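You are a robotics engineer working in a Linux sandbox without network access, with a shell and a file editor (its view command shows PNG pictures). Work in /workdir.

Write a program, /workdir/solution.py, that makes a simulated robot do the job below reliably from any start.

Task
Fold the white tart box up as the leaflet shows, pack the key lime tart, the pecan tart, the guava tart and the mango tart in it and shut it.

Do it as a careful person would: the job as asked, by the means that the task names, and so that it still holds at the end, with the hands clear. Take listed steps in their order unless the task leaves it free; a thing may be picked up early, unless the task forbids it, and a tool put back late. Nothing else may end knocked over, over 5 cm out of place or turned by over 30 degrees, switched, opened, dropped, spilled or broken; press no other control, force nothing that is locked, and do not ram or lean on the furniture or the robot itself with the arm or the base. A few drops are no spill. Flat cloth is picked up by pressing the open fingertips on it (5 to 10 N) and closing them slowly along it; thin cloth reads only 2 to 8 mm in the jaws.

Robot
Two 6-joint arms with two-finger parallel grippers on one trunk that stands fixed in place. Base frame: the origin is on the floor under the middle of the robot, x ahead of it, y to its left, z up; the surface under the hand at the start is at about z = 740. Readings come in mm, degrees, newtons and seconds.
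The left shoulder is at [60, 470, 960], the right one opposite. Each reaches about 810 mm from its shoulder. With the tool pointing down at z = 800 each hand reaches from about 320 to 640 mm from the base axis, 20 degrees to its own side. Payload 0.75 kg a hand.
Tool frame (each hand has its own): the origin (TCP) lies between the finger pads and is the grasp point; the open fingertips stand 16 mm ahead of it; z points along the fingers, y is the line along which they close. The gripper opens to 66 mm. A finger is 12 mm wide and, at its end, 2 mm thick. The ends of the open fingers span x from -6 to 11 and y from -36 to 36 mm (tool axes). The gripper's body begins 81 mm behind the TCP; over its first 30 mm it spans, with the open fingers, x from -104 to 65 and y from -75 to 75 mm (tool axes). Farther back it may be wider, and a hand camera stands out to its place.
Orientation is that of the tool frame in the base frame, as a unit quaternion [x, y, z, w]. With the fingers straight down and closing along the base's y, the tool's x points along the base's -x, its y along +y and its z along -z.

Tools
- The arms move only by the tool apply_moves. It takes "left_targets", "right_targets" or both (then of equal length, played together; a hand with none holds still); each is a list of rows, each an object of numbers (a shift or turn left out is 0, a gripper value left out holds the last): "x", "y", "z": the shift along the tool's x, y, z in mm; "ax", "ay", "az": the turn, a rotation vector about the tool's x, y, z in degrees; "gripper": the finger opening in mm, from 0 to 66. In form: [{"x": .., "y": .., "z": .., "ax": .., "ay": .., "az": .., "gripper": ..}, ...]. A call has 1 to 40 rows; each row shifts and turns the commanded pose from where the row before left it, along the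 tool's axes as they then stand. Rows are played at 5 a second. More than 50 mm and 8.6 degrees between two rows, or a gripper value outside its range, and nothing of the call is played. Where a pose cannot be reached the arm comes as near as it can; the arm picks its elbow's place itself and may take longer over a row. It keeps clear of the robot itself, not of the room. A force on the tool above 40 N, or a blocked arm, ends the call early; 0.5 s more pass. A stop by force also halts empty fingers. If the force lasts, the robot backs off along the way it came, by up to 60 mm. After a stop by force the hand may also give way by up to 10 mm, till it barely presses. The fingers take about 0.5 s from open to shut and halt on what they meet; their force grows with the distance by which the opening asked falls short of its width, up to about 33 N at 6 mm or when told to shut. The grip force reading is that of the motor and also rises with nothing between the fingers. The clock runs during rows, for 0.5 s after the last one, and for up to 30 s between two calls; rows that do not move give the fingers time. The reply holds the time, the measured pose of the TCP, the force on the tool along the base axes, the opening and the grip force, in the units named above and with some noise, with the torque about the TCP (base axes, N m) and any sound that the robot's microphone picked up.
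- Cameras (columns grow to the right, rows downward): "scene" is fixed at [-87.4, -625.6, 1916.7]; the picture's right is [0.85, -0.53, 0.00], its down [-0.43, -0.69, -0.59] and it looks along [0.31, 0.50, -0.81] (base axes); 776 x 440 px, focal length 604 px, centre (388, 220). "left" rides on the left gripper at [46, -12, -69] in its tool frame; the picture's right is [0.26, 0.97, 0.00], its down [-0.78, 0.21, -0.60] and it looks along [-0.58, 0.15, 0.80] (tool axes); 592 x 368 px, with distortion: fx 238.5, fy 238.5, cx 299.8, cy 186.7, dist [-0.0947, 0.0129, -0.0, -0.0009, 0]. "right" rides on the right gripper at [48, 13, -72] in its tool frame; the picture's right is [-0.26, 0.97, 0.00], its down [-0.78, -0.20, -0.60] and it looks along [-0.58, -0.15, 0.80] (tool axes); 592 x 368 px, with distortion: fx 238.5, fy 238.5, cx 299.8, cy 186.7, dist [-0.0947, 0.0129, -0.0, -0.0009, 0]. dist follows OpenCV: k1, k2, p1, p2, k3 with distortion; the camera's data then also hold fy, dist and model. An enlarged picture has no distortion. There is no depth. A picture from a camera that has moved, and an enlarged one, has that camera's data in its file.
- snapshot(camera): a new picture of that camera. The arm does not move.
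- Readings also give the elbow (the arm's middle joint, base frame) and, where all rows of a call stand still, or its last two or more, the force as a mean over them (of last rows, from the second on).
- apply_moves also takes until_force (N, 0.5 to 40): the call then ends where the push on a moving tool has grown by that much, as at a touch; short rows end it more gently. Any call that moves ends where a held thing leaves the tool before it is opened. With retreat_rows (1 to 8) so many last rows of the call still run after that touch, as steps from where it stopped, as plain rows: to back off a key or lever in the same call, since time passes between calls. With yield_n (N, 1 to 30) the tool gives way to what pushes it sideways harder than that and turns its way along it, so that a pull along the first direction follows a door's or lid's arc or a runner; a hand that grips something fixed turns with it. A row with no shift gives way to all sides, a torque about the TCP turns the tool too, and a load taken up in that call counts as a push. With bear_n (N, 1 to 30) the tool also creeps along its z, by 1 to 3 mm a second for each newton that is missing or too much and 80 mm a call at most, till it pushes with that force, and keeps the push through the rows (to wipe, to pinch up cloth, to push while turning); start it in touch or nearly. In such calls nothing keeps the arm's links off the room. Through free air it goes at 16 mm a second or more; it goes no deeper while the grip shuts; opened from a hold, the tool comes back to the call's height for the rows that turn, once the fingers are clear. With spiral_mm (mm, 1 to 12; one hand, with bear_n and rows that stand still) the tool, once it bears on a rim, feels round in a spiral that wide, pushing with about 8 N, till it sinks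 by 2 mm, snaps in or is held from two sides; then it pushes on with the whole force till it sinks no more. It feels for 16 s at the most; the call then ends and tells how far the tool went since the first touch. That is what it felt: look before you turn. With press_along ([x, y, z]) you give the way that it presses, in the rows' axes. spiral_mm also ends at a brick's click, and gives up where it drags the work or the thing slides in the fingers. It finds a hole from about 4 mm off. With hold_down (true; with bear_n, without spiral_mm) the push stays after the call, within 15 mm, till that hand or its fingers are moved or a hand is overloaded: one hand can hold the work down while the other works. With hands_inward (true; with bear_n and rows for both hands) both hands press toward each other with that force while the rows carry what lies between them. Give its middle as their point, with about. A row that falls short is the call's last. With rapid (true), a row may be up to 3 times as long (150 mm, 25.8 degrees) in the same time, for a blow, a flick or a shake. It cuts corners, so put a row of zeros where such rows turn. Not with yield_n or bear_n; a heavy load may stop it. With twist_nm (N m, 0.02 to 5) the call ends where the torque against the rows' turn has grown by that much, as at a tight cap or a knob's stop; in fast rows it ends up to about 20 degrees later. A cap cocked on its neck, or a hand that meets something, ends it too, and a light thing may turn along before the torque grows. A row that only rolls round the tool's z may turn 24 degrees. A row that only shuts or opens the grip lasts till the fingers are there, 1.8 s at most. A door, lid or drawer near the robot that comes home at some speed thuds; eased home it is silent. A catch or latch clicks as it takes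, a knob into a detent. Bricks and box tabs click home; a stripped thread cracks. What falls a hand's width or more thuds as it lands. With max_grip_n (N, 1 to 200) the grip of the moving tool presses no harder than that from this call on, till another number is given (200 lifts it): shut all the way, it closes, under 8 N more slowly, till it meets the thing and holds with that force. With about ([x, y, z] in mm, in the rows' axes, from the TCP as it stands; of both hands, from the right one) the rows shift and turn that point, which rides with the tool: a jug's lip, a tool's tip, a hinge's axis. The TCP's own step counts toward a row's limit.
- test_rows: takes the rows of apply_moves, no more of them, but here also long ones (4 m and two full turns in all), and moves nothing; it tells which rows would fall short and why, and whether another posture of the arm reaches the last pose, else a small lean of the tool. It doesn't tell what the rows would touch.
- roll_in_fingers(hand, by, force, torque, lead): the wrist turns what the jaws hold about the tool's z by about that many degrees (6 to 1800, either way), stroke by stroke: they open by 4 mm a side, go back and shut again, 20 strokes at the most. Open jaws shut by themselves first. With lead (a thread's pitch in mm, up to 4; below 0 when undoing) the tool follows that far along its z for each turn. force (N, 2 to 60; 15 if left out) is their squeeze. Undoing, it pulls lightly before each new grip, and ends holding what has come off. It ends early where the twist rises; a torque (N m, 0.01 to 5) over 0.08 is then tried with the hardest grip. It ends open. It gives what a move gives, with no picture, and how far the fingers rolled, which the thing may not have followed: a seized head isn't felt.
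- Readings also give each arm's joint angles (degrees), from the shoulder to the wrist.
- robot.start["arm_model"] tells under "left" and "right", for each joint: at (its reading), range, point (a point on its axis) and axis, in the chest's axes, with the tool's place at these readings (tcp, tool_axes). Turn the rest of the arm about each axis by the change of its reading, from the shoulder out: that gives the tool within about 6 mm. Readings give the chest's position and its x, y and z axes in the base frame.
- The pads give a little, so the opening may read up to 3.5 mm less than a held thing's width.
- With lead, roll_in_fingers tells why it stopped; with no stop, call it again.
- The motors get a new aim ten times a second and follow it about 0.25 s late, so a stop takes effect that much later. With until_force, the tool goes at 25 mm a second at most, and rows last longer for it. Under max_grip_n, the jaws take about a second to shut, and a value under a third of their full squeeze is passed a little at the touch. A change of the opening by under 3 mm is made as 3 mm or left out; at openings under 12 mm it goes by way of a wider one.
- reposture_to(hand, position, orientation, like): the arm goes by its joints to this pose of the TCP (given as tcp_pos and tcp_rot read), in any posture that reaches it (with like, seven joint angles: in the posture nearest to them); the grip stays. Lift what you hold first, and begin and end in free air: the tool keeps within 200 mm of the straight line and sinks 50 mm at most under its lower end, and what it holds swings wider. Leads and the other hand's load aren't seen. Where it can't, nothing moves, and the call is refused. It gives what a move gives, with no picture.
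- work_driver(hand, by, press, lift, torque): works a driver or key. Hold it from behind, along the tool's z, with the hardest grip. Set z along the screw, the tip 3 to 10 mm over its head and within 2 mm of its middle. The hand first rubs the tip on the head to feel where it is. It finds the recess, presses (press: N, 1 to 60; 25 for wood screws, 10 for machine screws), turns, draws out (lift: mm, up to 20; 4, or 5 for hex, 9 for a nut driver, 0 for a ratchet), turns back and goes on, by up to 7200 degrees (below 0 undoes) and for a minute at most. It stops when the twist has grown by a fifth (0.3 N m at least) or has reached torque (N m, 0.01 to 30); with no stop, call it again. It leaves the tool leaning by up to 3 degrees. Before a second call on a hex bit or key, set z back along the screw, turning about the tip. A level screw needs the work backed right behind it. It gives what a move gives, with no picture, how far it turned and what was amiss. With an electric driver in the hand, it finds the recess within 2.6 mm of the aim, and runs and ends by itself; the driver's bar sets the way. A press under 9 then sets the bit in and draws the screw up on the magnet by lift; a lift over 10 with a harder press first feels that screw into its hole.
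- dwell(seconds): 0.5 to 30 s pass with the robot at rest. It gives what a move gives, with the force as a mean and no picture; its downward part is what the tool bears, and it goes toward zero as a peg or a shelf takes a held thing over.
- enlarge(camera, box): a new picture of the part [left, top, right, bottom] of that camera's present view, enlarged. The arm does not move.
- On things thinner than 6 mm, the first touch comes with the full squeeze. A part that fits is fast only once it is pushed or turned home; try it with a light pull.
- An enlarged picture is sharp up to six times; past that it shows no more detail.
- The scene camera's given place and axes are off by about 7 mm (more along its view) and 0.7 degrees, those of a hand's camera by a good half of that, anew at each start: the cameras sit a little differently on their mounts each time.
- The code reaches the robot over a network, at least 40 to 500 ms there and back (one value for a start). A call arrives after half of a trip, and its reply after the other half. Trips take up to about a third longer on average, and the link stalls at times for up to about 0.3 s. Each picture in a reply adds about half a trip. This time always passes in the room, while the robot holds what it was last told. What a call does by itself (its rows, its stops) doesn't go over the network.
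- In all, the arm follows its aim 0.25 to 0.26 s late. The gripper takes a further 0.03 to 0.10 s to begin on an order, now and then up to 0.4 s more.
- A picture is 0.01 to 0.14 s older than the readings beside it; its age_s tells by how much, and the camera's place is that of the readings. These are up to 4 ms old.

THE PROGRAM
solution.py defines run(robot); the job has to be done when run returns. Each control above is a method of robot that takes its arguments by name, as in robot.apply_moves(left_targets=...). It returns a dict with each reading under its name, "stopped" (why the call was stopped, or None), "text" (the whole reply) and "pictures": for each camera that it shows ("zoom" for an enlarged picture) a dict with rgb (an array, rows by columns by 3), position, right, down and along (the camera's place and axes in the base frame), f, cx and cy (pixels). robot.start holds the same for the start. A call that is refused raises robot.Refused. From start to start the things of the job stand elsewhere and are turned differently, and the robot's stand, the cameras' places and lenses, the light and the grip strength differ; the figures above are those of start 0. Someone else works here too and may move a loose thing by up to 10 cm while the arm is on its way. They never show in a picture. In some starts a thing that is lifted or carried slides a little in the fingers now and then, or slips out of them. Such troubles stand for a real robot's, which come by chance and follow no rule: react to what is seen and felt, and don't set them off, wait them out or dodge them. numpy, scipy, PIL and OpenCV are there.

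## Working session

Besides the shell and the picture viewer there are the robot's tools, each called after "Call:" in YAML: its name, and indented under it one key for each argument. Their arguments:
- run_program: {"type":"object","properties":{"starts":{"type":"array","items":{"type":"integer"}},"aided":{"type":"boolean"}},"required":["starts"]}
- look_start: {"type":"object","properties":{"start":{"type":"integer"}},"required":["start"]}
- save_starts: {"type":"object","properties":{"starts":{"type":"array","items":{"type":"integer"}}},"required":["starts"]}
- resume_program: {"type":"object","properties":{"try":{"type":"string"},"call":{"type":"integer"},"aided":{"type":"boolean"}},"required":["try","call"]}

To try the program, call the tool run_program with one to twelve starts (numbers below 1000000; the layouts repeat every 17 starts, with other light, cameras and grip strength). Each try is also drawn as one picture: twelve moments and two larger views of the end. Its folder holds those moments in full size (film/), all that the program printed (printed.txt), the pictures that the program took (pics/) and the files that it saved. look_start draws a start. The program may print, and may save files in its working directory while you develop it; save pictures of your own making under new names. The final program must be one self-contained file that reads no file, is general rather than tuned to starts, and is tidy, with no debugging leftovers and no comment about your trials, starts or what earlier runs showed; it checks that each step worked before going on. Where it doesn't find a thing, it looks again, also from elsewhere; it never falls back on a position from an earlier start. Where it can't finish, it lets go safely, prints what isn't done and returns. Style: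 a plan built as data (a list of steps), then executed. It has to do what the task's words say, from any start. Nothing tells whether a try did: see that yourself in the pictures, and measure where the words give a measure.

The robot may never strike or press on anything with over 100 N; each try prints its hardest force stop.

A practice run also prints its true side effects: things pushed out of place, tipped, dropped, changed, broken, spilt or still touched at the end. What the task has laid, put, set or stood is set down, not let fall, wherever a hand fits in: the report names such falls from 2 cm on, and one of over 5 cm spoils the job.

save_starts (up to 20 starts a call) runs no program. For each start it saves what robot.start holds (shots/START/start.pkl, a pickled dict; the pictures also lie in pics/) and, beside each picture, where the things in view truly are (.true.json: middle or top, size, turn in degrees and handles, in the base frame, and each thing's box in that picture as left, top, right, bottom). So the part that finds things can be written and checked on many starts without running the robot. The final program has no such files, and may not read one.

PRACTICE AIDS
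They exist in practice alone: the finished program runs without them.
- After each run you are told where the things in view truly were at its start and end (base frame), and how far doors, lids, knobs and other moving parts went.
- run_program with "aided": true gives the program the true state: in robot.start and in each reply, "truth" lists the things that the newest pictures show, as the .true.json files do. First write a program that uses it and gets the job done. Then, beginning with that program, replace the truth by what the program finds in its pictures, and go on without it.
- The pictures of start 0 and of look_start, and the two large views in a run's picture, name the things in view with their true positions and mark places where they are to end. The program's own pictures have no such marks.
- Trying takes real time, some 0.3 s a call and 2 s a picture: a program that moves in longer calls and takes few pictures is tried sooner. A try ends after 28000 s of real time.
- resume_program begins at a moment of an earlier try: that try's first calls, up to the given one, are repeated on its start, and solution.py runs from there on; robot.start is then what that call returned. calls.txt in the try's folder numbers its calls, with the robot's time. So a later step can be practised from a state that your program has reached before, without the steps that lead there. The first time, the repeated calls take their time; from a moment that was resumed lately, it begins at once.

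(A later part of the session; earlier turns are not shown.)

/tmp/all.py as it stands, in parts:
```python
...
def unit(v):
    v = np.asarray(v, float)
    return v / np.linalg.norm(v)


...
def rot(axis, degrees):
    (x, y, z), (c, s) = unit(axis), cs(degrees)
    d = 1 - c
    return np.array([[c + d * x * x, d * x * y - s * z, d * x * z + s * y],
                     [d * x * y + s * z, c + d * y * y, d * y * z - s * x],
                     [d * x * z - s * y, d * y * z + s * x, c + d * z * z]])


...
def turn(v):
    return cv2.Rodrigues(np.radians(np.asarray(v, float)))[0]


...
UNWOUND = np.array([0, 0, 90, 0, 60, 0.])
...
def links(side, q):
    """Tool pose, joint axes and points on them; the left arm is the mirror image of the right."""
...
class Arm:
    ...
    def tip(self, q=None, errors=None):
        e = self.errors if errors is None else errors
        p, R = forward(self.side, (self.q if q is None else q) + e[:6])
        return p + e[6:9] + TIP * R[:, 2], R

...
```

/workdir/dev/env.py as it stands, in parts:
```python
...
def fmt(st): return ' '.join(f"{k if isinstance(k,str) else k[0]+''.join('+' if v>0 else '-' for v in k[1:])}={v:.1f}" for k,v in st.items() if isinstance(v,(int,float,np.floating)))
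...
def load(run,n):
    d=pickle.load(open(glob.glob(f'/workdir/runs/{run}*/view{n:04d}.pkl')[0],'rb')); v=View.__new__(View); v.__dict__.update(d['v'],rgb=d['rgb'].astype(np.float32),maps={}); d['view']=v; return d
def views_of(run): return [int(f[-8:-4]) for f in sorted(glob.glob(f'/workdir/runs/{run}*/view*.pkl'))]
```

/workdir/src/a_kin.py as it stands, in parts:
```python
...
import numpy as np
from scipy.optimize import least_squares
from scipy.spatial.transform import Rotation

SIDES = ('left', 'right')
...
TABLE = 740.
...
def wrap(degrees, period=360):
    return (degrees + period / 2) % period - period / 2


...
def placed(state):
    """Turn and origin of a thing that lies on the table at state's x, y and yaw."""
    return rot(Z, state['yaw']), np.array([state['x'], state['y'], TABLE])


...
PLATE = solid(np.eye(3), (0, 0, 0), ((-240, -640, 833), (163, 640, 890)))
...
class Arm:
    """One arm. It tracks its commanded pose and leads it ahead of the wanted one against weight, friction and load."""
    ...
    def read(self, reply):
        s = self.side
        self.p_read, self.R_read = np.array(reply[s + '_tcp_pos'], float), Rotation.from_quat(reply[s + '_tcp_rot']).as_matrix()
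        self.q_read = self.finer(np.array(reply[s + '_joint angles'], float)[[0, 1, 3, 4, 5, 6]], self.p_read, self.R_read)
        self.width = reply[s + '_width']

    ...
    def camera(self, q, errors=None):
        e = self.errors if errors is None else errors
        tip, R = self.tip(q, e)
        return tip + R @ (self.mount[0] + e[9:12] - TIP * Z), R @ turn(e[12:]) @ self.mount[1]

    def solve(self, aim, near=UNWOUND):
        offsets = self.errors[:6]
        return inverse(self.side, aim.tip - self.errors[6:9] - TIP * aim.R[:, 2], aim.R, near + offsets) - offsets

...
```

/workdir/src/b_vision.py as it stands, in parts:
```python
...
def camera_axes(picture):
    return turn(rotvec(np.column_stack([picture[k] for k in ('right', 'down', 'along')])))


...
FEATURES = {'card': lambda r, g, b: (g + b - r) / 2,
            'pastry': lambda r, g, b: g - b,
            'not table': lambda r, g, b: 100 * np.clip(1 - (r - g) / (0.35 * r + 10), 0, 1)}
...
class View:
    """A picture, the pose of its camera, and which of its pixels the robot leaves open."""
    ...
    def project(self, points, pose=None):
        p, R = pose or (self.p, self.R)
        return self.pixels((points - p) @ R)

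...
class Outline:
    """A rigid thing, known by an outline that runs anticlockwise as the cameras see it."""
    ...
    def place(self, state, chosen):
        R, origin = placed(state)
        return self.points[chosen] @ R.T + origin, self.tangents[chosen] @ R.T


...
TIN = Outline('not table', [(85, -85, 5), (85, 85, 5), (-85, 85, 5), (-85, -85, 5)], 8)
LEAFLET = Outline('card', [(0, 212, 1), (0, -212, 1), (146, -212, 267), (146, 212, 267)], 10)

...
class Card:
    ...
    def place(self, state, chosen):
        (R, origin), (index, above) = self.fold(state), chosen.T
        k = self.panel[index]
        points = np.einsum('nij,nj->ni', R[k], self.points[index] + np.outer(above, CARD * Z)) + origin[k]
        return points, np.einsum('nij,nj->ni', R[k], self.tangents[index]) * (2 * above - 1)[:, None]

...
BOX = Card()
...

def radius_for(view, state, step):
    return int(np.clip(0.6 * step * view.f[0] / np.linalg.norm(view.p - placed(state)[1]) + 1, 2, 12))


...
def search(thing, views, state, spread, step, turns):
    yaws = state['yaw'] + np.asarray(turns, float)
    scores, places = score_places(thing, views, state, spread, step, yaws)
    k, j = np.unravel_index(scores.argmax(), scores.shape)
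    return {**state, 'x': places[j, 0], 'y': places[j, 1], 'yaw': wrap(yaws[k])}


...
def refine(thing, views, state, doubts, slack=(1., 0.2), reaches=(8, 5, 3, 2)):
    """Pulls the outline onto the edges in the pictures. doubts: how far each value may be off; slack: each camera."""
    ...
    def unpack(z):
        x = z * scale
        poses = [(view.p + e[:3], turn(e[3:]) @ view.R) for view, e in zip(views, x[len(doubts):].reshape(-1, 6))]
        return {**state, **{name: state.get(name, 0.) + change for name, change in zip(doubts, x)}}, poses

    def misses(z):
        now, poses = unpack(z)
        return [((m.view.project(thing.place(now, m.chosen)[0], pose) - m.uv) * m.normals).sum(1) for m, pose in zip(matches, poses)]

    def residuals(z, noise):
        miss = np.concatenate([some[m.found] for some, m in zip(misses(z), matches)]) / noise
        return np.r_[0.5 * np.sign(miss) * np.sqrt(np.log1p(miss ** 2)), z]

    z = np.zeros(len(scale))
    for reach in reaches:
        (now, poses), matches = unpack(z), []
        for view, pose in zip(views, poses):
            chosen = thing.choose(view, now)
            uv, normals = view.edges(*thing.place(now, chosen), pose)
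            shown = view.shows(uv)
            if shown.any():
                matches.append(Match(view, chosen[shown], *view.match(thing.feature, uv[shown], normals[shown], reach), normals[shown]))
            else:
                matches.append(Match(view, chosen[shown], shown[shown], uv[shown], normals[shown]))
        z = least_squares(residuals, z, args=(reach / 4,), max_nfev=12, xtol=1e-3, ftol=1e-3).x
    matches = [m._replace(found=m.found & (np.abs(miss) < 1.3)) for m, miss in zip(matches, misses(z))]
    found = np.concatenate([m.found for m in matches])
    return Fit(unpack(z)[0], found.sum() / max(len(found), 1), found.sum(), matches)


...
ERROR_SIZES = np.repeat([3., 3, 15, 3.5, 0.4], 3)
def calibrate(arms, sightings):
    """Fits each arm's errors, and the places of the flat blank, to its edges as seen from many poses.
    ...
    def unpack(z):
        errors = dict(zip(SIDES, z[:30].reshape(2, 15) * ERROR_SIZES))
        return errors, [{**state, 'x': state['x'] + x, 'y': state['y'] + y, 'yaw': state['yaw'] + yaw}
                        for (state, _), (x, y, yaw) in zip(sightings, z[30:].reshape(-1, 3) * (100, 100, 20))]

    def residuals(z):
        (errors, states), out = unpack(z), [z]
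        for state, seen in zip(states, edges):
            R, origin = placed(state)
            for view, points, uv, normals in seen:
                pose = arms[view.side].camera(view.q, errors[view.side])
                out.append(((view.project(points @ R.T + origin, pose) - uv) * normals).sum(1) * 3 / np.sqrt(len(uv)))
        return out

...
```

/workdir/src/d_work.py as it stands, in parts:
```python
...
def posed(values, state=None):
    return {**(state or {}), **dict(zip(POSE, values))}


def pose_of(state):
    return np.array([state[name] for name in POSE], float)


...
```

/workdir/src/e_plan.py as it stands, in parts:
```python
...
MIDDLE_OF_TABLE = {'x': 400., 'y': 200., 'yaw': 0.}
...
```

View /tmp/a.png

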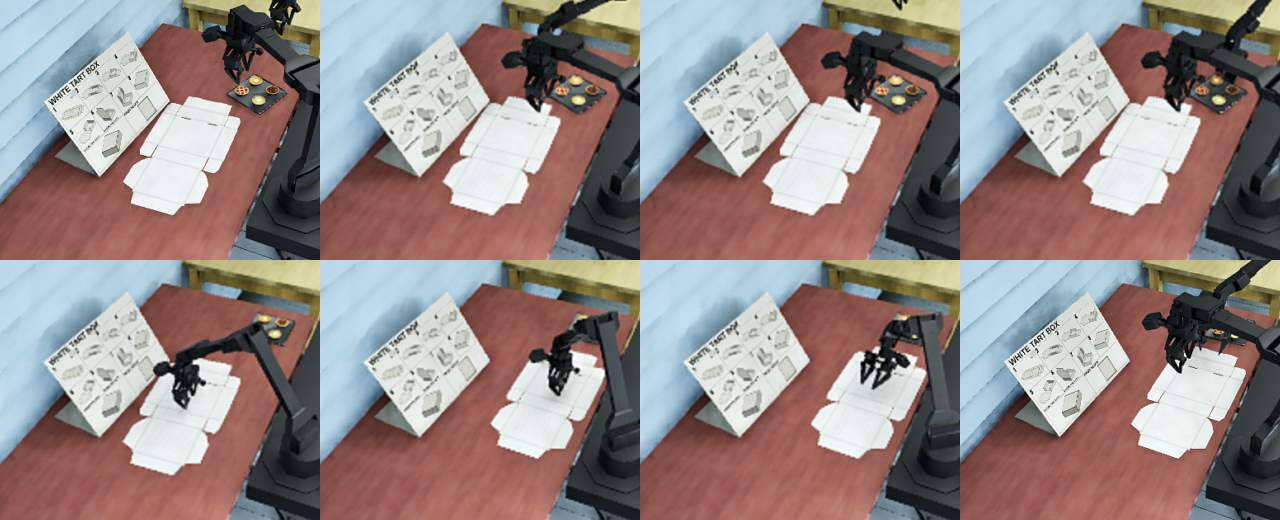

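```bash
cd /workdir; python3 - <<'E'
p='src/b_vision.py'; s=open(p).read()
s=s.replace('''def radius_for(view''','''def improve(misses, z, noise, rounds):
    """Gauss-Newton steps toward small misses, of which those far above the noise count little, and small values z."""
    for _ in range(rounds):
        miss = misses(z)
        slopes = np.column_stack([(misses(z + 1e-3 * way) - miss) / 1e-3 for way in np.eye(len(z))])
        weighted = slopes.T / (noise ** 2 + miss ** 2) / 4
        z = z - np.linalg.solve(weighted @ slopes + np.eye(len(z)), weighted @ miss + z)
    return z


def radius_for(view''')
s=s.replace('''    def residuals(z, noise):
        miss = np.concatenate([some[m.found] for some, m in zip(misses(z), matches)]) / noise
        return np.r_[0.5 * np.sign(miss) * np.sqrt(np.log1p(miss ** 2)), z]

''','''    def found_misses(z):
        return np.concatenate([some[m.found] for some, m in zip(misses(z), matches)])

''')
s=s.replace("z = least_squares(residuals, z, args=(reach / 4,), max_nfev=12, xtol=1e-3, ftol=1e-3).x","z = improve(found_misses, z, reach / 4, 3)")
a=s.index("    def residuals(z):\n        (errors, states)"); 
s=s[:a]+'''    def misses(z):
        (errors, states), out = unpack(z), []
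        for state, seen in zip(states, edges):
            R, origin = placed(state)
            for view, points, uv, normals in seen:
                pose = arms[view.side].camera(view.q, errors[view.side])
                out.append(((view.project(points @ R.T + origin, pose) - uv) * normals).sum(1))
        return out

    edges = [[(m.view, BOX.place({'x': 0, 'y': 0, 'yaw': 0}, m.chosen[m.found])[0] - TABLE * Z, m.uv[m.found], m.normals[m.found])
              for m in matches] for _, matches in sightings]
    z = np.concatenate([arms[side].errors / ERROR_SIZES for side in SIDES] + [np.zeros(3 * len(sightings))])
    z = improve(lambda z: np.concatenate(misses(z)), z, 1.8, 10)
    (errors, states), worst = unpack(z), max(np.abs(some).mean() for some in misses(z))
    for side in SIDES:
        arms[side].errors = errors[side]
    for (state, _), new in zip(sightings, states):
        state.update(new)
    return worst
'''
s=s.replace("""LEAFLET = Outline('card',""","""LEAFLET = Outline('paper',""")
s=s.replace("""            'pastry': lambda""","""            'paper': lambda r, g, b: np.minimum(g, b) - 2 * np.maximum(b - r - 10, 0) - np.maximum(r - g, 0),
            'pastry': lambda""")
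open(p,'w').write(s)
p='src/a_kin.py'; s=open(p).read()
s=s.replace("from scipy.optimize import least_squares\n","")
open(p,'w').write(s)
E
cat > /tmp/t5.py <<'E'
exec(open('/workdir/dev/env.py').read())
def cal(run,k,groups,verbose=True):
    st=pickle.load(open(f'/workdir/shots/{k}/start.pkl','rb')); arms={s:Arm(s,st) for s in SIDES}; S=[]
    for ns in groups:
        state=dict(load(run,ns[0])['box']); ms=[]
        for n in ns:
            d=load(run,n); v=d['view']; v.p,v.R=arms[v.side].camera(v.q); t=time.time()
            rough=search(BOX,[v],state,(140,140),10,range(-20,21,4)); fit=refine(BOX,[v],rough,{'x':10,'y':10,'yaw':4},(8,3),(14,9,5,3,2)); t1=time.time()
            if fit.share>.6: ms+=fit.matches; m=calibrate(arms,S+[(state,ms)])
            if verbose: print(n,v.side[0],f'{fit.share:.2f}/{fit.count} {m:.2f} {t1-t:.1f}+{time.time()-t1:.1f}s',end=' | ')
        S.append((state,ms)); print('\n',pose_of(state)-pose_of(d['true']),round(m,2)); [print('  ',a.errors) for a in arms.values()]
    return arms,S
if __name__=='__main__':
  V=views_of('061_start0'); V=[n for n in V if load('061_start0',n)['view'].side and load('061_start0',n)['step'].startswith('cal')]
  cal('061_start0',0,[V[:10]]); cal('061_start0',0,[V[10:20]],0); cal('061_start0',0,[V[20:30]],0); cal('061_start0',0,[V],0)
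  cal('061_start14',14,[[5,7,9,11,13,16,18,20,22,24],[68,70,72,74,76,80,82,85,87,89]])
  for run,ns,l in (('061_start14',(26,28),dict(x=676,y=331.2,yaw=-6.7)),('061_start0',(95,97),dict(x=603,y=203.4,yaw=.9))):
    f=refine(LEAFLET,[load(run,n)['view'] for n in ns],l,{'x':8,'y':8,'yaw':3}); print(fmt(f.state),f.share)
  L=pickle.load(open('/workdir/dev/layouts.pkl','rb'))
  for k in range(17):
    pic=pickle.load(open(f'/workdir/shots/{k}/start.pkl','rb'))['pictures']['scene']; v=View(pic,(np.array(pic['position']),camera_axes(pic)),[PLATE]); o=''
    for thing,n,around,spread,turns in ((LEAFLET,'leaflet',{**MIDDLE_OF_TABLE,'x':620.},(180,360),range(-45,46,3)),(BOX,'box',MIDDLE_OF_TABLE,(190,330),range(0,360,4))):
        f=refine(thing,[v],search(thing,[v],around,spread,12,turns),{'x':10,'y':10,'yaw':4},(3,.5),(12,8,5,3,2)); o+=f' {f.share:.2f}/{f.count} {np.abs(wrap(pose_of(f.state)-pose_of(L[k][n]))).max():.0f}'
    print(k,o,end=';')
E
python3 /tmp/t5.py
```

```text
5 l 0.61/66 0.28 0.4+0.0s | 7 l 0.97/132 0.68 0.3+0.1s | 9 l 0.92/119 1.06 0.4+0.1s | 11 l 0.97/100 0.78 0.3+0.2s | 13 l 0.96/132 1.10 0.4+0.2s | 16 r 0.96/132 1.10 0.3+0.3s | 18 r 0.95/111 1.10 0.4+0.3s | 20 r 0.96/153 1.10 0.3+0.3s | 22 r 0.76/74 1.10 0.4+0.4s | 24 r 0.93/91 1.10 0.4+0.4s | 
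 [-2.3  1.5  0.6] 1.1
   [ 0.8  0.9 -0.6 -4.6  1.  -0.  -1.9 -2.9  1.5  9.9  0.5 -8.3 -0.1  0.2 -0. ]
   [-0.5  0.4  0.2  1.9  0.2  0.9  2.   2.8  1.  -3.1 -4.8 -1.3 -0.1 -0.4  0.1]

 [-0.8  2.4  0.5] 1.08
   [ 0.8  1.  -0.5 -4.6  0.6 -0.1 -2.  -1.7  3.4  9.4 -0.  -8.  -0.1  0.2 -0. ]
   [-0.5  0.5 -0.5  1.7  0.6  1.2  1.9  1.7 -0.4 -3.4 -4.8 -0.1 -0.2 -0.3  0.1]

 [-1.4  2.2  0.5] 1.13
   [ 0.8  0.9 -0.5 -4.5  0.6 -0.1 -2.1 -2.1  2.8  9.4  0.  -8.2 -0.1  0.2 -0. ]
   [-0.5  0.4 -0.3  1.8  0.6  1.2  2.   2.1 -0.9 -3.6 -4.9 -0.9 -0.2 -0.3  0.1]

 [-3.6  1.9  0.6] 1.23
   [ 1.   0.9 -0.4 -4.5  0.8  0.2 -2.3 -1.3  2.4 10.1  0.3 -8.9 -0.1  0.2 -0. ]
   [-0.4  0.2  0.1  1.9  0.4  1.1  2.1  1.5 -0.7 -3.  -5.5 -0.3 -0.3 -0.4  0.1]
5 l 0.99/121 0.19 0.3+0.0s | 7 l 0.97/87 0.25 0.3+0.1s | 9 l 0.96/88 0.42 0.3+0.1s | 11 l 0.98/121 0.44 0.3+0.2s | 13 l 1.00/97 0.44 0.3+0.2s | 16 r 0.98/194 0.44 0.3+0.3s | 18 r 0.97/224 0.44 0.3+0.3s | 20 r 0.95/105 0.44 0.3+0.3s | 22 r 0.99/269 0.44 0.3+0.4s | 24 r 0.99/298 0.44 0.3+0.4s | 
 [-4.6 -4.9 -0.4] 0.44
   [-0.1 -0.1  0.1  2.3  0.6 -2.7 -1.1  1.6 -0.4 -1.   0.9 -1.2  0.3 -0.1  0. ]
   [-0.8 -0.4 -0.3  2.6  3.   5.6  1.1 -1.6 -6.8 -3.9 -2.4 -1.2 -0.1  0.1  0.1]
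68 l 0.98/120 0.45 0.3+0.5s | 70 l 0.97/117 0.45 0.3+0.5s | 72 l 0.97/115 0.46 0.3+0.6s | 74 l 0.99/106 0.49 0.3+0.6s | 76 l 0.99/146 0.50 0.3+0.6s | 80 r 0.99/135 0.94 0.3+0.8s | 82 r 0.98/119 0.84 0.3+0.7s | 85 r 1.00/82 0.89 0.3+0.8s | 87 r 0.98/173 0.95 0.3+0.8s | 89 r 1.00/84 0.84 0.3+0.8s | 
 [-3.1 -3.8 -0.2] 0.84
   [-0.5 -0.1  0.   2.3  0.6 -2.8 -0.6 -0.6 -0.  -1.7  0.5 -1.3  0.2  0.   0. ]
   [-0.9 -0.4 -0.2  2.6  2.9  5.3  0.9  0.5 -3.5 -4.5 -1.7 -0.7  0.1  0.2  0.1]
x=678.1 y=331.0 yaw=-6.7 0.9917695473251029
x=606.4 y=203.2 yaw=1.1 0.7204301075268817
0  0.91/131 15 0.66/162 11;1  0.99/128 16 0.98/265 9;2  1.00/144 6 1.00/210 6;3  0.97/139 30 0.98/235 8;4  1.00/144 8 0.87/286 4;5  0.73/105 29 0.93/210 24;6  0.73/103 10 0.77/189 11;7  1.00/144 4 1.00/228 5;8  1.00/144 11 0.99/319 5;9  0.70/101 27 0.86/243 22;10  0.83/119 8 0.86/218 7;11  1.00/144 6 0.89/272 6;12  0.98/141 15 0.99/228 10;13  0.98/141 8 0.98/257 8;14  0.99/143 14 0.98/313 12;15  0.97/140 3 0.91/195 3;16  1.00/144 1 0.98/323 4;
```

```bash
cd /workdir; cat > /tmp/t6.py <<'E'
__name__='x'; exec(open('/tmp/t5.py').read())
def torques(side,q):
    p,R,axes,points=links(side,q); w=np.zeros(6)
    for last,mass,centre in ((2,0.8,points[1:3].mean(0)),(4,0.9,points[2:4].mean(0)),(6,1.,points[3]+R[:,2]*80)): w[:last]+=(axes*np.cross(centre-points,-Z*mass*9.81e-3)).sum(1)[:last]
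    return w
EX=dict(none=0,focal=1,pp=2,k1=1,flex=4,sign=4,base=2,gain=6,z=1,tool=2)
def study(arms,S,side,sets):
    edges=[[(m.view,BOX.place({'x':0,'y':0,'yaw':0},m.chosen[m.found])[0]-TABLE*Z,m.uv[m.found],m.normals[m.found],torques(side,m.view.q)) for m in ms if m.view.side==side] for _,ms in S]; arm=arms[side]
    for names in sets:
        n=sum(EX[k] for k in names)
        def misses(z):
            e=z[:15]*ERROR_SIZES; x={}; i=15+3*len(S)
            for k in names: x[k]=z[i:i+EX[k]]; i+=EX[k]
            out=[]
            for (st,_),seen,dz in zip(S,edges,z[15:15+3*len(S)].reshape(-1,3)):
                R,o=placed(posed(pose_of(st)+dz*(100,100,20)))
                for v,P,uv,nn,w in seen:
                    q=v.q.copy()
                    if 'flex' in x: q[1:5]+=x['flex']*w[1:5]*(.3,.5,3,3)
                    if 'sign' in x: q[1:5]+=x['sign']*np.tanh(w[1:5]*10)
                    if 'gain' in x: q+=x['gain']*.01*(q-UNWOUND)
                    p,Rc=arm.camera(q,e)
                    if 'base' in x: B=turn(np.r_[x['base'],0]); s=links(side,q)[3][0]; p,Rc=s+B@(p-s),B@Rc
                    if 'tool' in x: t,Rt=arm.tip(q,e); B=Rt@turn(np.r_[x['tool'],0]*2)@Rt.T; s=t-Rt[:,2]*140; p,Rc=s+B@(p-s),B@Rc
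                    u=v.project(P@R.T+o+Z*x.get('z',[0])[0]*3*0,(p,Rc)); d=u-v.c
                    if 'focal' in x: u=u+d*.03*x['focal']
                    if 'pp' in x: u=u+5*x['pp']
                    if 'k1' in x: u=u+d*((d/v.f)**2).sum(1,keepdims=True)*.02*x['k1']
                    out.append(((u-uv)*nn).sum(1))
            return out
        z=improve(lambda z:np.concatenate(misses(z)),np.r_[arm.errors/ERROR_SIZES,np.zeros(3*len(S)+n)],1.8,8); m=misses(z)
        with np.printoptions(precision=1): print(' ','+'.join(names),f'{np.abs(np.concatenate(m)).mean():.2f}/{max(np.abs(a).mean() for a in m):.2f}',(z[:15]*ERROR_SIZES)[[3,4,5,8,9,10,11]],np.array2string(z[15+3*len(S):],precision=2))
if True:
  V=views_of('061_start0'); V=[n for n in V if load('061_start0',n)['view'].side and load('061_start0',n)['step'].startswith('cal')]
  for arms,S in (cal('061_start0',0,[V[:20]],0),cal('061_start14',14,[[5,7,9,11,13,16,18,20,22,24],[68,70,72,74,76,80,82,85,87,89]],0)):
    for side in SIDES: print(side); study(arms,S,side,[[k] for k in ('none','focal','pp','k1','flex','sign','base','gain','tool')])
E
python3 /tmp/t6.py
```

```text
 [-2.9  1.3  0.6] 1.12
   [ 0.9  0.9 -0.5 -4.6  0.8  0.1 -2.1 -2.2  2.   9.9  0.4 -8.8 -0.1  0.2 -0. ]
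   [-0.5  0.2  0.2  1.9  0.4  1.   2.2  2.1 -0.4 -3.2 -5.2 -0.7 -0.2 -0.4  0.1]

 [-4.6 -4.9 -0.4] 0.44
   [-0.1 -0.1  0.1  2.3  0.6 -2.7 -1.1  1.6 -0.4 -1.   0.9 -1.2  0.3 -0.1  0. ]
   [-0.8 -0.4 -0.3  2.6  3.   5.6  1.1 -1.6 -6.8 -3.9 -2.4 -1.2 -0.1  0.1  0.1]

 [-3.1 -3.8 -0.2] 0.84
   [-0.5 -0.1  0.   2.3  0.6 -2.8 -0.6 -0.6 -0.  -1.7  0.5 -1.3  0.2  0.   0. ]
   [-0.9 -0.4 -0.2  2.6  2.9  5.3  0.9  0.5 -3.5 -4.5 -1.7 -0.7  0.1  0.2  0.1]
left
  none 0.53/1.12 [-4.6  0.8  0.1  2.   9.9  0.5 -8.8] []
  focal 0.55/1.13 [-4.6  0.8  0.1  1.9  8.7  0.5 -7.3] [-0.3]
  pp 0.48/1.10 [-4.6  0.9  0.3  2.8  9.8  1.7 -9.4] [0.41 0.39]
  k1 0.53/1.12 [-4.6  0.8  0.1  2.1  9.9  0.5 -9. ] [0.05]
  flex 0.46/1.02 [-4.5  1.   0.1  2.6 10.6  0.6 -6.9] [ 0.2  -0.    0.16  0.23]
  sign 0.53/1.16 [-4.6  0.8  0.1  4.3 10.1  0.7 -7.4] [ 0.09 -0.04  0.13  0.12]
  base 0.36/0.83 [-4.4  0.8 -0.1 -0.6  9.4  0.8 -9. ] [ 0.36 -0.38]
  gain 0.44/0.98 [-4.5  0.8  0.1  3.9 10.6  0.9 -7.2] [-0.03  0.03 -0.37 -0.47 -0.64  0.23]
  tool 0.53/1.12 [-4.6  0.8  0.1  2.2  9.3  0.4 -8.4] [-0.03  0.24]
right
  none 0.34/0.64 [ 1.9  0.4  1.  -0.4 -3.2 -5.2 -0.7] []
  focal 0.34/0.63 [ 1.9  0.3  1.  -0.5 -3.3 -5.3 -0.5] [-0.04]
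  pp 0.34/0.62 [ 1.9  0.3  1.1  0.2 -3.1 -5.3 -0.5] [-0.1  -0.12]
  k1 0.34/0.66 [ 1.9  0.4  1.  -0.4 -3.1 -5.3 -0.8] [0.07]
  flex 0.31/0.52 [ 1.7  0.2  1.1  1.  -3.2 -5.  -0.3] [-0.08  0.31 -0.12 -0.02]
  sign 0.33/0.64 [ 1.8  0.3  1.   0.1 -3.2 -5.1 -0.3] [ 0.02  0.02 -0.14  0.02]
  base 0.32/0.61 [ 2.   0.3  1.1 -1.1 -3.1 -5.2 -0.9] [ 0.31 -0.34]
  gain 0.29/0.53 [ 1.8  0.1  1.1  2.1 -3.1 -4.9  0.2] [-0.45 -0.46 -0.21  0.34 -0.22  0.12]
  tool 0.34/0.63 [ 1.9  0.3  1.  -0.2 -2.6 -5.5 -0.7] [-0.09 -0.21]
left
  none 0.33/0.50 [ 2.3  0.6 -2.7  0.2 -1.7  0.5 -1.2] []
  focal 0.33/0.50 [ 2.3  0.6 -2.7  0.2 -1.3  0.5 -1.8] [0.13]
  pp 0.33/0.50 [ 2.3  0.6 -2.8  0.3 -1.9  0.5 -1.4] [-0.05  0.14]
  k1 0.33/0.50 [ 2.3  0.6 -2.7  0.2 -1.7  0.5 -1.2] [-0.01]
  flex 0.30/0.50 [ 2.3  0.5 -2.7  0.2 -1.8  0.5 -1.2] [-0.03  0.22  0.01 -0.04]
  sign 0.32/0.48 [ 2.3  0.6 -2.7 -0.3 -1.7  0.6 -1.4] [-0.01  0.01  0.01 -0.04]
  base 0.27/0.36 [ 2.2  0.6 -2.8 -0.3 -1.6  0.6 -1.6] [-0.11  0.16]
  gain 0.32/0.50 [ 2.3  0.5 -2.7 -0.5 -1.8  0.5 -1.3] [ 0.08 -0.16 -0.22  0.01 -0.04 -0.06]
  tool 0.33/0.51 [ 2.3  0.6 -2.8  0.2 -1.7  0.8 -1.2] [0.09 0.01]
right
  none 0.44/0.76 [ 2.7  2.9  5.4 -3.3 -4.5 -1.5 -0.7] []
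  focal 0.43/0.77 [ 2.7  2.8  5.3 -3.3 -4.5 -1.3 -1.3] [0.14]
  pp 0.43/0.76 [ 2.7  2.9  5.4 -3.7 -4.6 -1.6 -1.1] [-0.    0.18]
  k1 0.44/0.77 [ 2.7  2.9  5.4 -3.5 -4.4 -1.5 -1.1] [0.11]
  flex 0.41/0.78 [ 2.7  2.8  5.4 -4.  -4.6 -1.5  0.6] [ 0.    0.29  0.11 -0.01]
  sign 0.43/0.83 [ 2.7  2.9  5.3 -3.  -4.5 -1.5 -0.2] [-0.04 -0.01  0.1   0.01]
  base 0.27/0.66 [ 2.5  2.9  5.  -2.7 -3.7 -2.2 -0.6] [0.23 0.64]
  gain 0.33/0.66 [ 2.9  2.9  5.2 -2.9 -4.3 -1.5 -1. ] [-0.82 -0.37 -0.35 -0.2   0.52  0.09]
  tool 0.44/0.76 [ 2.7  2.9  5.4 -3.3 -4.6 -1.4 -0.7] [0.06 0.05]
```

```bash
cd /workdir; python3 - <<'E'
s=open('/tmp/t6.py').read()
s=s.replace("z=1,tool=2)","z=1,tool=2,len=3,skew=4,shift3=0)")
s=s.replace("                    if 'base' in x:","""                    if 'len' in x: _,Rt,ax,pt=links(side,q); p=p+3*(x['len'][0]*unit(pt[2]-pt[1])+x['len'][1]*unit(pt[3]-pt[2])+x['len'][2]*ax[1])
                    if 'skew' in x:
                        _,Rt,ax,pt=links(side,q)
                        for j,a in zip((4,3,2,1),x['skew']): B=rot(np.cross(ax[j],ax[j+1]) if j!=1 else unit(pt[2]-pt[1]),a); p,Rc=pt[j]+B@(p-pt[j]),B@Rc
                    if 'base' in x:""")
s=s.replace("[[k] for k in ('none','focal','pp','k1','flex','sign','base','gain','tool')]","[['base',k] for k in ('none','focal','flex','sign','gain','len','skew')]+[['base','flex','len','skew','gain','sign']]")
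open('/tmp/t6.py','w').write(s)
E
python3 /tmp/t6.py | tail -36
```

```text
left
  base+none 0.36/0.83 [-4.4  0.8 -0.1 -0.6  9.4  0.8 -9. ] [ 0.36 -0.38]
  base+focal 0.39/0.81 [-4.5  0.7 -0.1 -0.4  8.3  1.1 -7.5] [ 0.48 -0.28 -0.27]
  base+flex 0.34/0.88 [-4.4  0.8  0.1  1.7  9.9  1.  -7.2] [ 0.22 -0.44  0.08 -0.17  0.23  0.14]
  base+sign 0.36/0.86 [-4.5  0.7  0.   1.4  9.7  0.7 -7.8] [ 0.11 -0.56  0.07 -0.01  0.17  0.11]
  base+gain 0.34/0.86 [-4.4  0.9  0.   0.6  9.8  1.  -7.6] [ 0.32 -0.37  0.04  0.3   0.04 -0.47 -0.28 -0.01]
  base+len 0.34/0.84 [-4.5  0.9 -0.  -1.7  9.6  0.9 -8.3] [ 0.42 -0.24  0.47 -0.26 -0.26]
  base+skew 0.35/0.86 [-4.4  0.7 -0.1 -0.4  9.7  0.9 -8.8] [ 0.39 -0.33 -0.04 -0.13 -0.01  0.05]
  base+flex+len+skew+gain+sign 0.34/0.89 [-4.5  0.7  0.1  2.5 10.1  0.8 -6.3] [ 0.11 -0.49  0.05 -0.16  0.1   0.02  0.35  0.19 -0.16 -0.08 -0.15 -0.04  0.03  0.05  0.03  0.03 -0.13 -0.03  0.03  0.05  0.03  0.11  0.07]
right
  base+none 0.32/0.61 [ 2.   0.3  1.1 -1.1 -3.1 -5.2 -0.9] [ 0.31 -0.34]
  base+focal 0.32/0.60 [ 2.   0.3  1.1 -1.2 -3.2 -5.2 -0.8] [ 0.28 -0.34 -0.03]
  base+flex 0.29/0.47 [ 1.6  0.   1.   2.9 -3.3 -4.8  0.3] [ 0.31  0.11 -0.12  0.52 -0.07  0.01]
  base+sign 0.33/0.59 [ 1.8  0.2  1.1  0.1 -3.1 -5.1 -0.4] [ 0.37 -0.26  0.07  0.03 -0.09  0.04]
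  base+gain 0.29/0.53 [ 1.9  0.2  1.2  1.8 -3.  -5.   0.2] [ 0.01 -0.16 -0.57 -0.43 -0.19  0.24 -0.25  0.11]
  base+len 0.29/0.48 [ 1.9  0.2  1.2  0.  -3.  -5.3 -1. ] [ 0.38 -0.35 -0.46 -0.1   0.37]
  base+skew 0.30/0.52 [ 2.2  0.4  1.2 -1.5 -3.1 -5.1 -0.7] [ 0.27 -0.36  0.31  0.04 -0.01 -0.09]
  base+flex+len+skew+gain+sign 0.26/0.50 [ 2.   0.2  1.1  1.1 -3.3 -4.7  1.4] [ 0.05  0.   -0.02  0.17  0.01  0.09 -0.17 -0.19  0.02  0.27 -0.07 -0.03 -0.04 -0.07 -0.11 -0.15  0.12 -0.13  0.11  0.04 -0.04 -0.1  -0.04]
left
  base+none 0.27/0.36 [ 2.2  0.6 -2.8 -0.3 -1.6  0.6 -1.6] [-0.11  0.16]
  base+focal 0.27/0.36 [ 2.2  0.6 -2.8 -0.3 -1.4  0.6 -1.8] [-0.12  0.15  0.05]
  base+flex 0.25/0.35 [ 2.2  0.5 -2.8  0.1 -1.7  0.5 -1.5] [-0.16  0.04 -0.06  0.17  0.01 -0.02]
  base+sign 0.27/0.35 [ 2.2  0.6 -2.8 -0.5 -1.6  0.6 -1.6] [-0.12  0.13 -0.01  0.    0.01 -0.02]
  base+gain 0.26/0.34 [ 2.2  0.6 -2.8 -0.2 -1.7  0.6 -1.8] [-0.12  0.14 -0.07 -0.22 -0.12  0.05 -0.02 -0.01]
  base+len 0.27/0.35 [ 2.2  0.6 -2.8 -0.5 -1.6  0.6 -1.7] [-0.11  0.17 -0.08 -0.09  0.01]
  base+skew 0.26/0.34 [ 2.2  0.6 -2.7 -0.2 -1.7  0.5 -1.5] [-0.11  0.16  0.08  0.11  0.16 -0.23]
  base+flex+len+skew+gain+sign 0.24/0.32 [ 2.2  0.5 -2.7  1.2 -1.9  0.4 -1.5] [-0.13  0.06 -0.04  0.21 -0.06  0.03 -0.02  0.09 -0.    0.04  0.11  0.12 -0.19 -0.26 -0.04  0.06  0.18 -0.01  0.01  0.03 -0.04  0.15 -0.04]
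right
  base+none 0.27/0.66 [ 2.5  2.9  5.  -2.7 -3.7 -2.2 -0.6] [0.23 0.64]
  base+focal 0.26/0.56 [ 2.6  2.9  5.  -2.5 -3.6 -2.1 -1.1] [0.31 0.6  0.14]
  base+flex 0.23/0.51 [ 2.5  2.9  5.  -3.9 -3.6 -2.3 -0.5] [ 0.1   0.76 -0.06  0.43 -0.1  -0.05]
  base+sign 0.26/0.54 [ 2.6  3.   4.9 -1.7 -3.7 -2.2 -0. ] [ 0.01  0.8  -0.04 -0.05 -0.03 -0.08]
  base+gain 0.22/0.41 [ 2.6  3.   5.  -4.  -3.7 -2.3 -1.5] [ 0.15  0.58 -0.39 -0.22 -0.25  0.02  0.41  0.07]
  base+len 0.23/0.57 [ 2.6  2.9  5.1 -4.5 -3.7 -2.  -0.6] [ 0.17  0.58 -0.06 -0.87  0.02]
  base+skew 0.22/0.39 [ 2.   2.9  5.3 -2.7 -3.9 -2.1  0.4] [ 0.2   0.69 -0.37 -0.08 -0.16 -0.03]
  base+flex+len+skew+gain+sign 0.17/0.28 [ 2.3  2.9  5.2 -2.2 -3.8 -2.  -0.2] [ 0.08  0.7  -0.03  0.1  -0.07  0.   -0.09 -0.11  0.09 -0.2   0.04 -0.14 -0.02 -0.45 -0.11 -0.07 -0.08  0.32  0.02 -0.01 -0.08 -0.   -0.04]
```

```bash
cd /workdir; ls; wc -l src/* dev/*; cat dev/mk.sh; ls runs | tail -5
```

```text
__pycache__
dev
pics
runs
shots
solution.py
src
start0
   399 src/a_kin.py
   404 src/b_vision.py
   319 src/c_scripts.py
   288 src/d_work.py
   332 src/e_plan.py
    36 dev/cal.py
    30 dev/cal2.py
    39 dev/cal3.py
    36 dev/cal4.py
    23 dev/chk.py
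   169 dev/core.py
   108 dev/devrig.py
    19 dev/env.py
     4 dev/exp.py
    18 dev/fing.py
    25 dev/fitj.py
    30 dev/fitj2.py
    25 dev/fitk.py
    30 dev/hand.py
     3 dev/last.sh
     5 dev/layouts.pkl
    93 dev/lib0.py
     8 dev/log.py
     5 dev/mk.sh
    80 dev/mock.py
    10 dev/mont.py
    16 dev/plot.py
    26 dev/rect.py
   426 dev/steps.py
   110 dev/vision.py
   133 dev/wrap.py
  3249 total
#!/bin/bash
# usage: mk.sh "python lines appended"   (no argument: the clean solution)
cd /workdir
if [ $# -eq 0 ]; then cat src/*.py > solution.py; else (cat src/*.py dev/wrap.py; echo "$1") > solution.py; fi
python3 -m py_compile solution.py && python3 -c "import runpy; runpy.run_path('solution.py')" && echo built
058_start13
059_start13
060_start13
061_start0
061_start14
```

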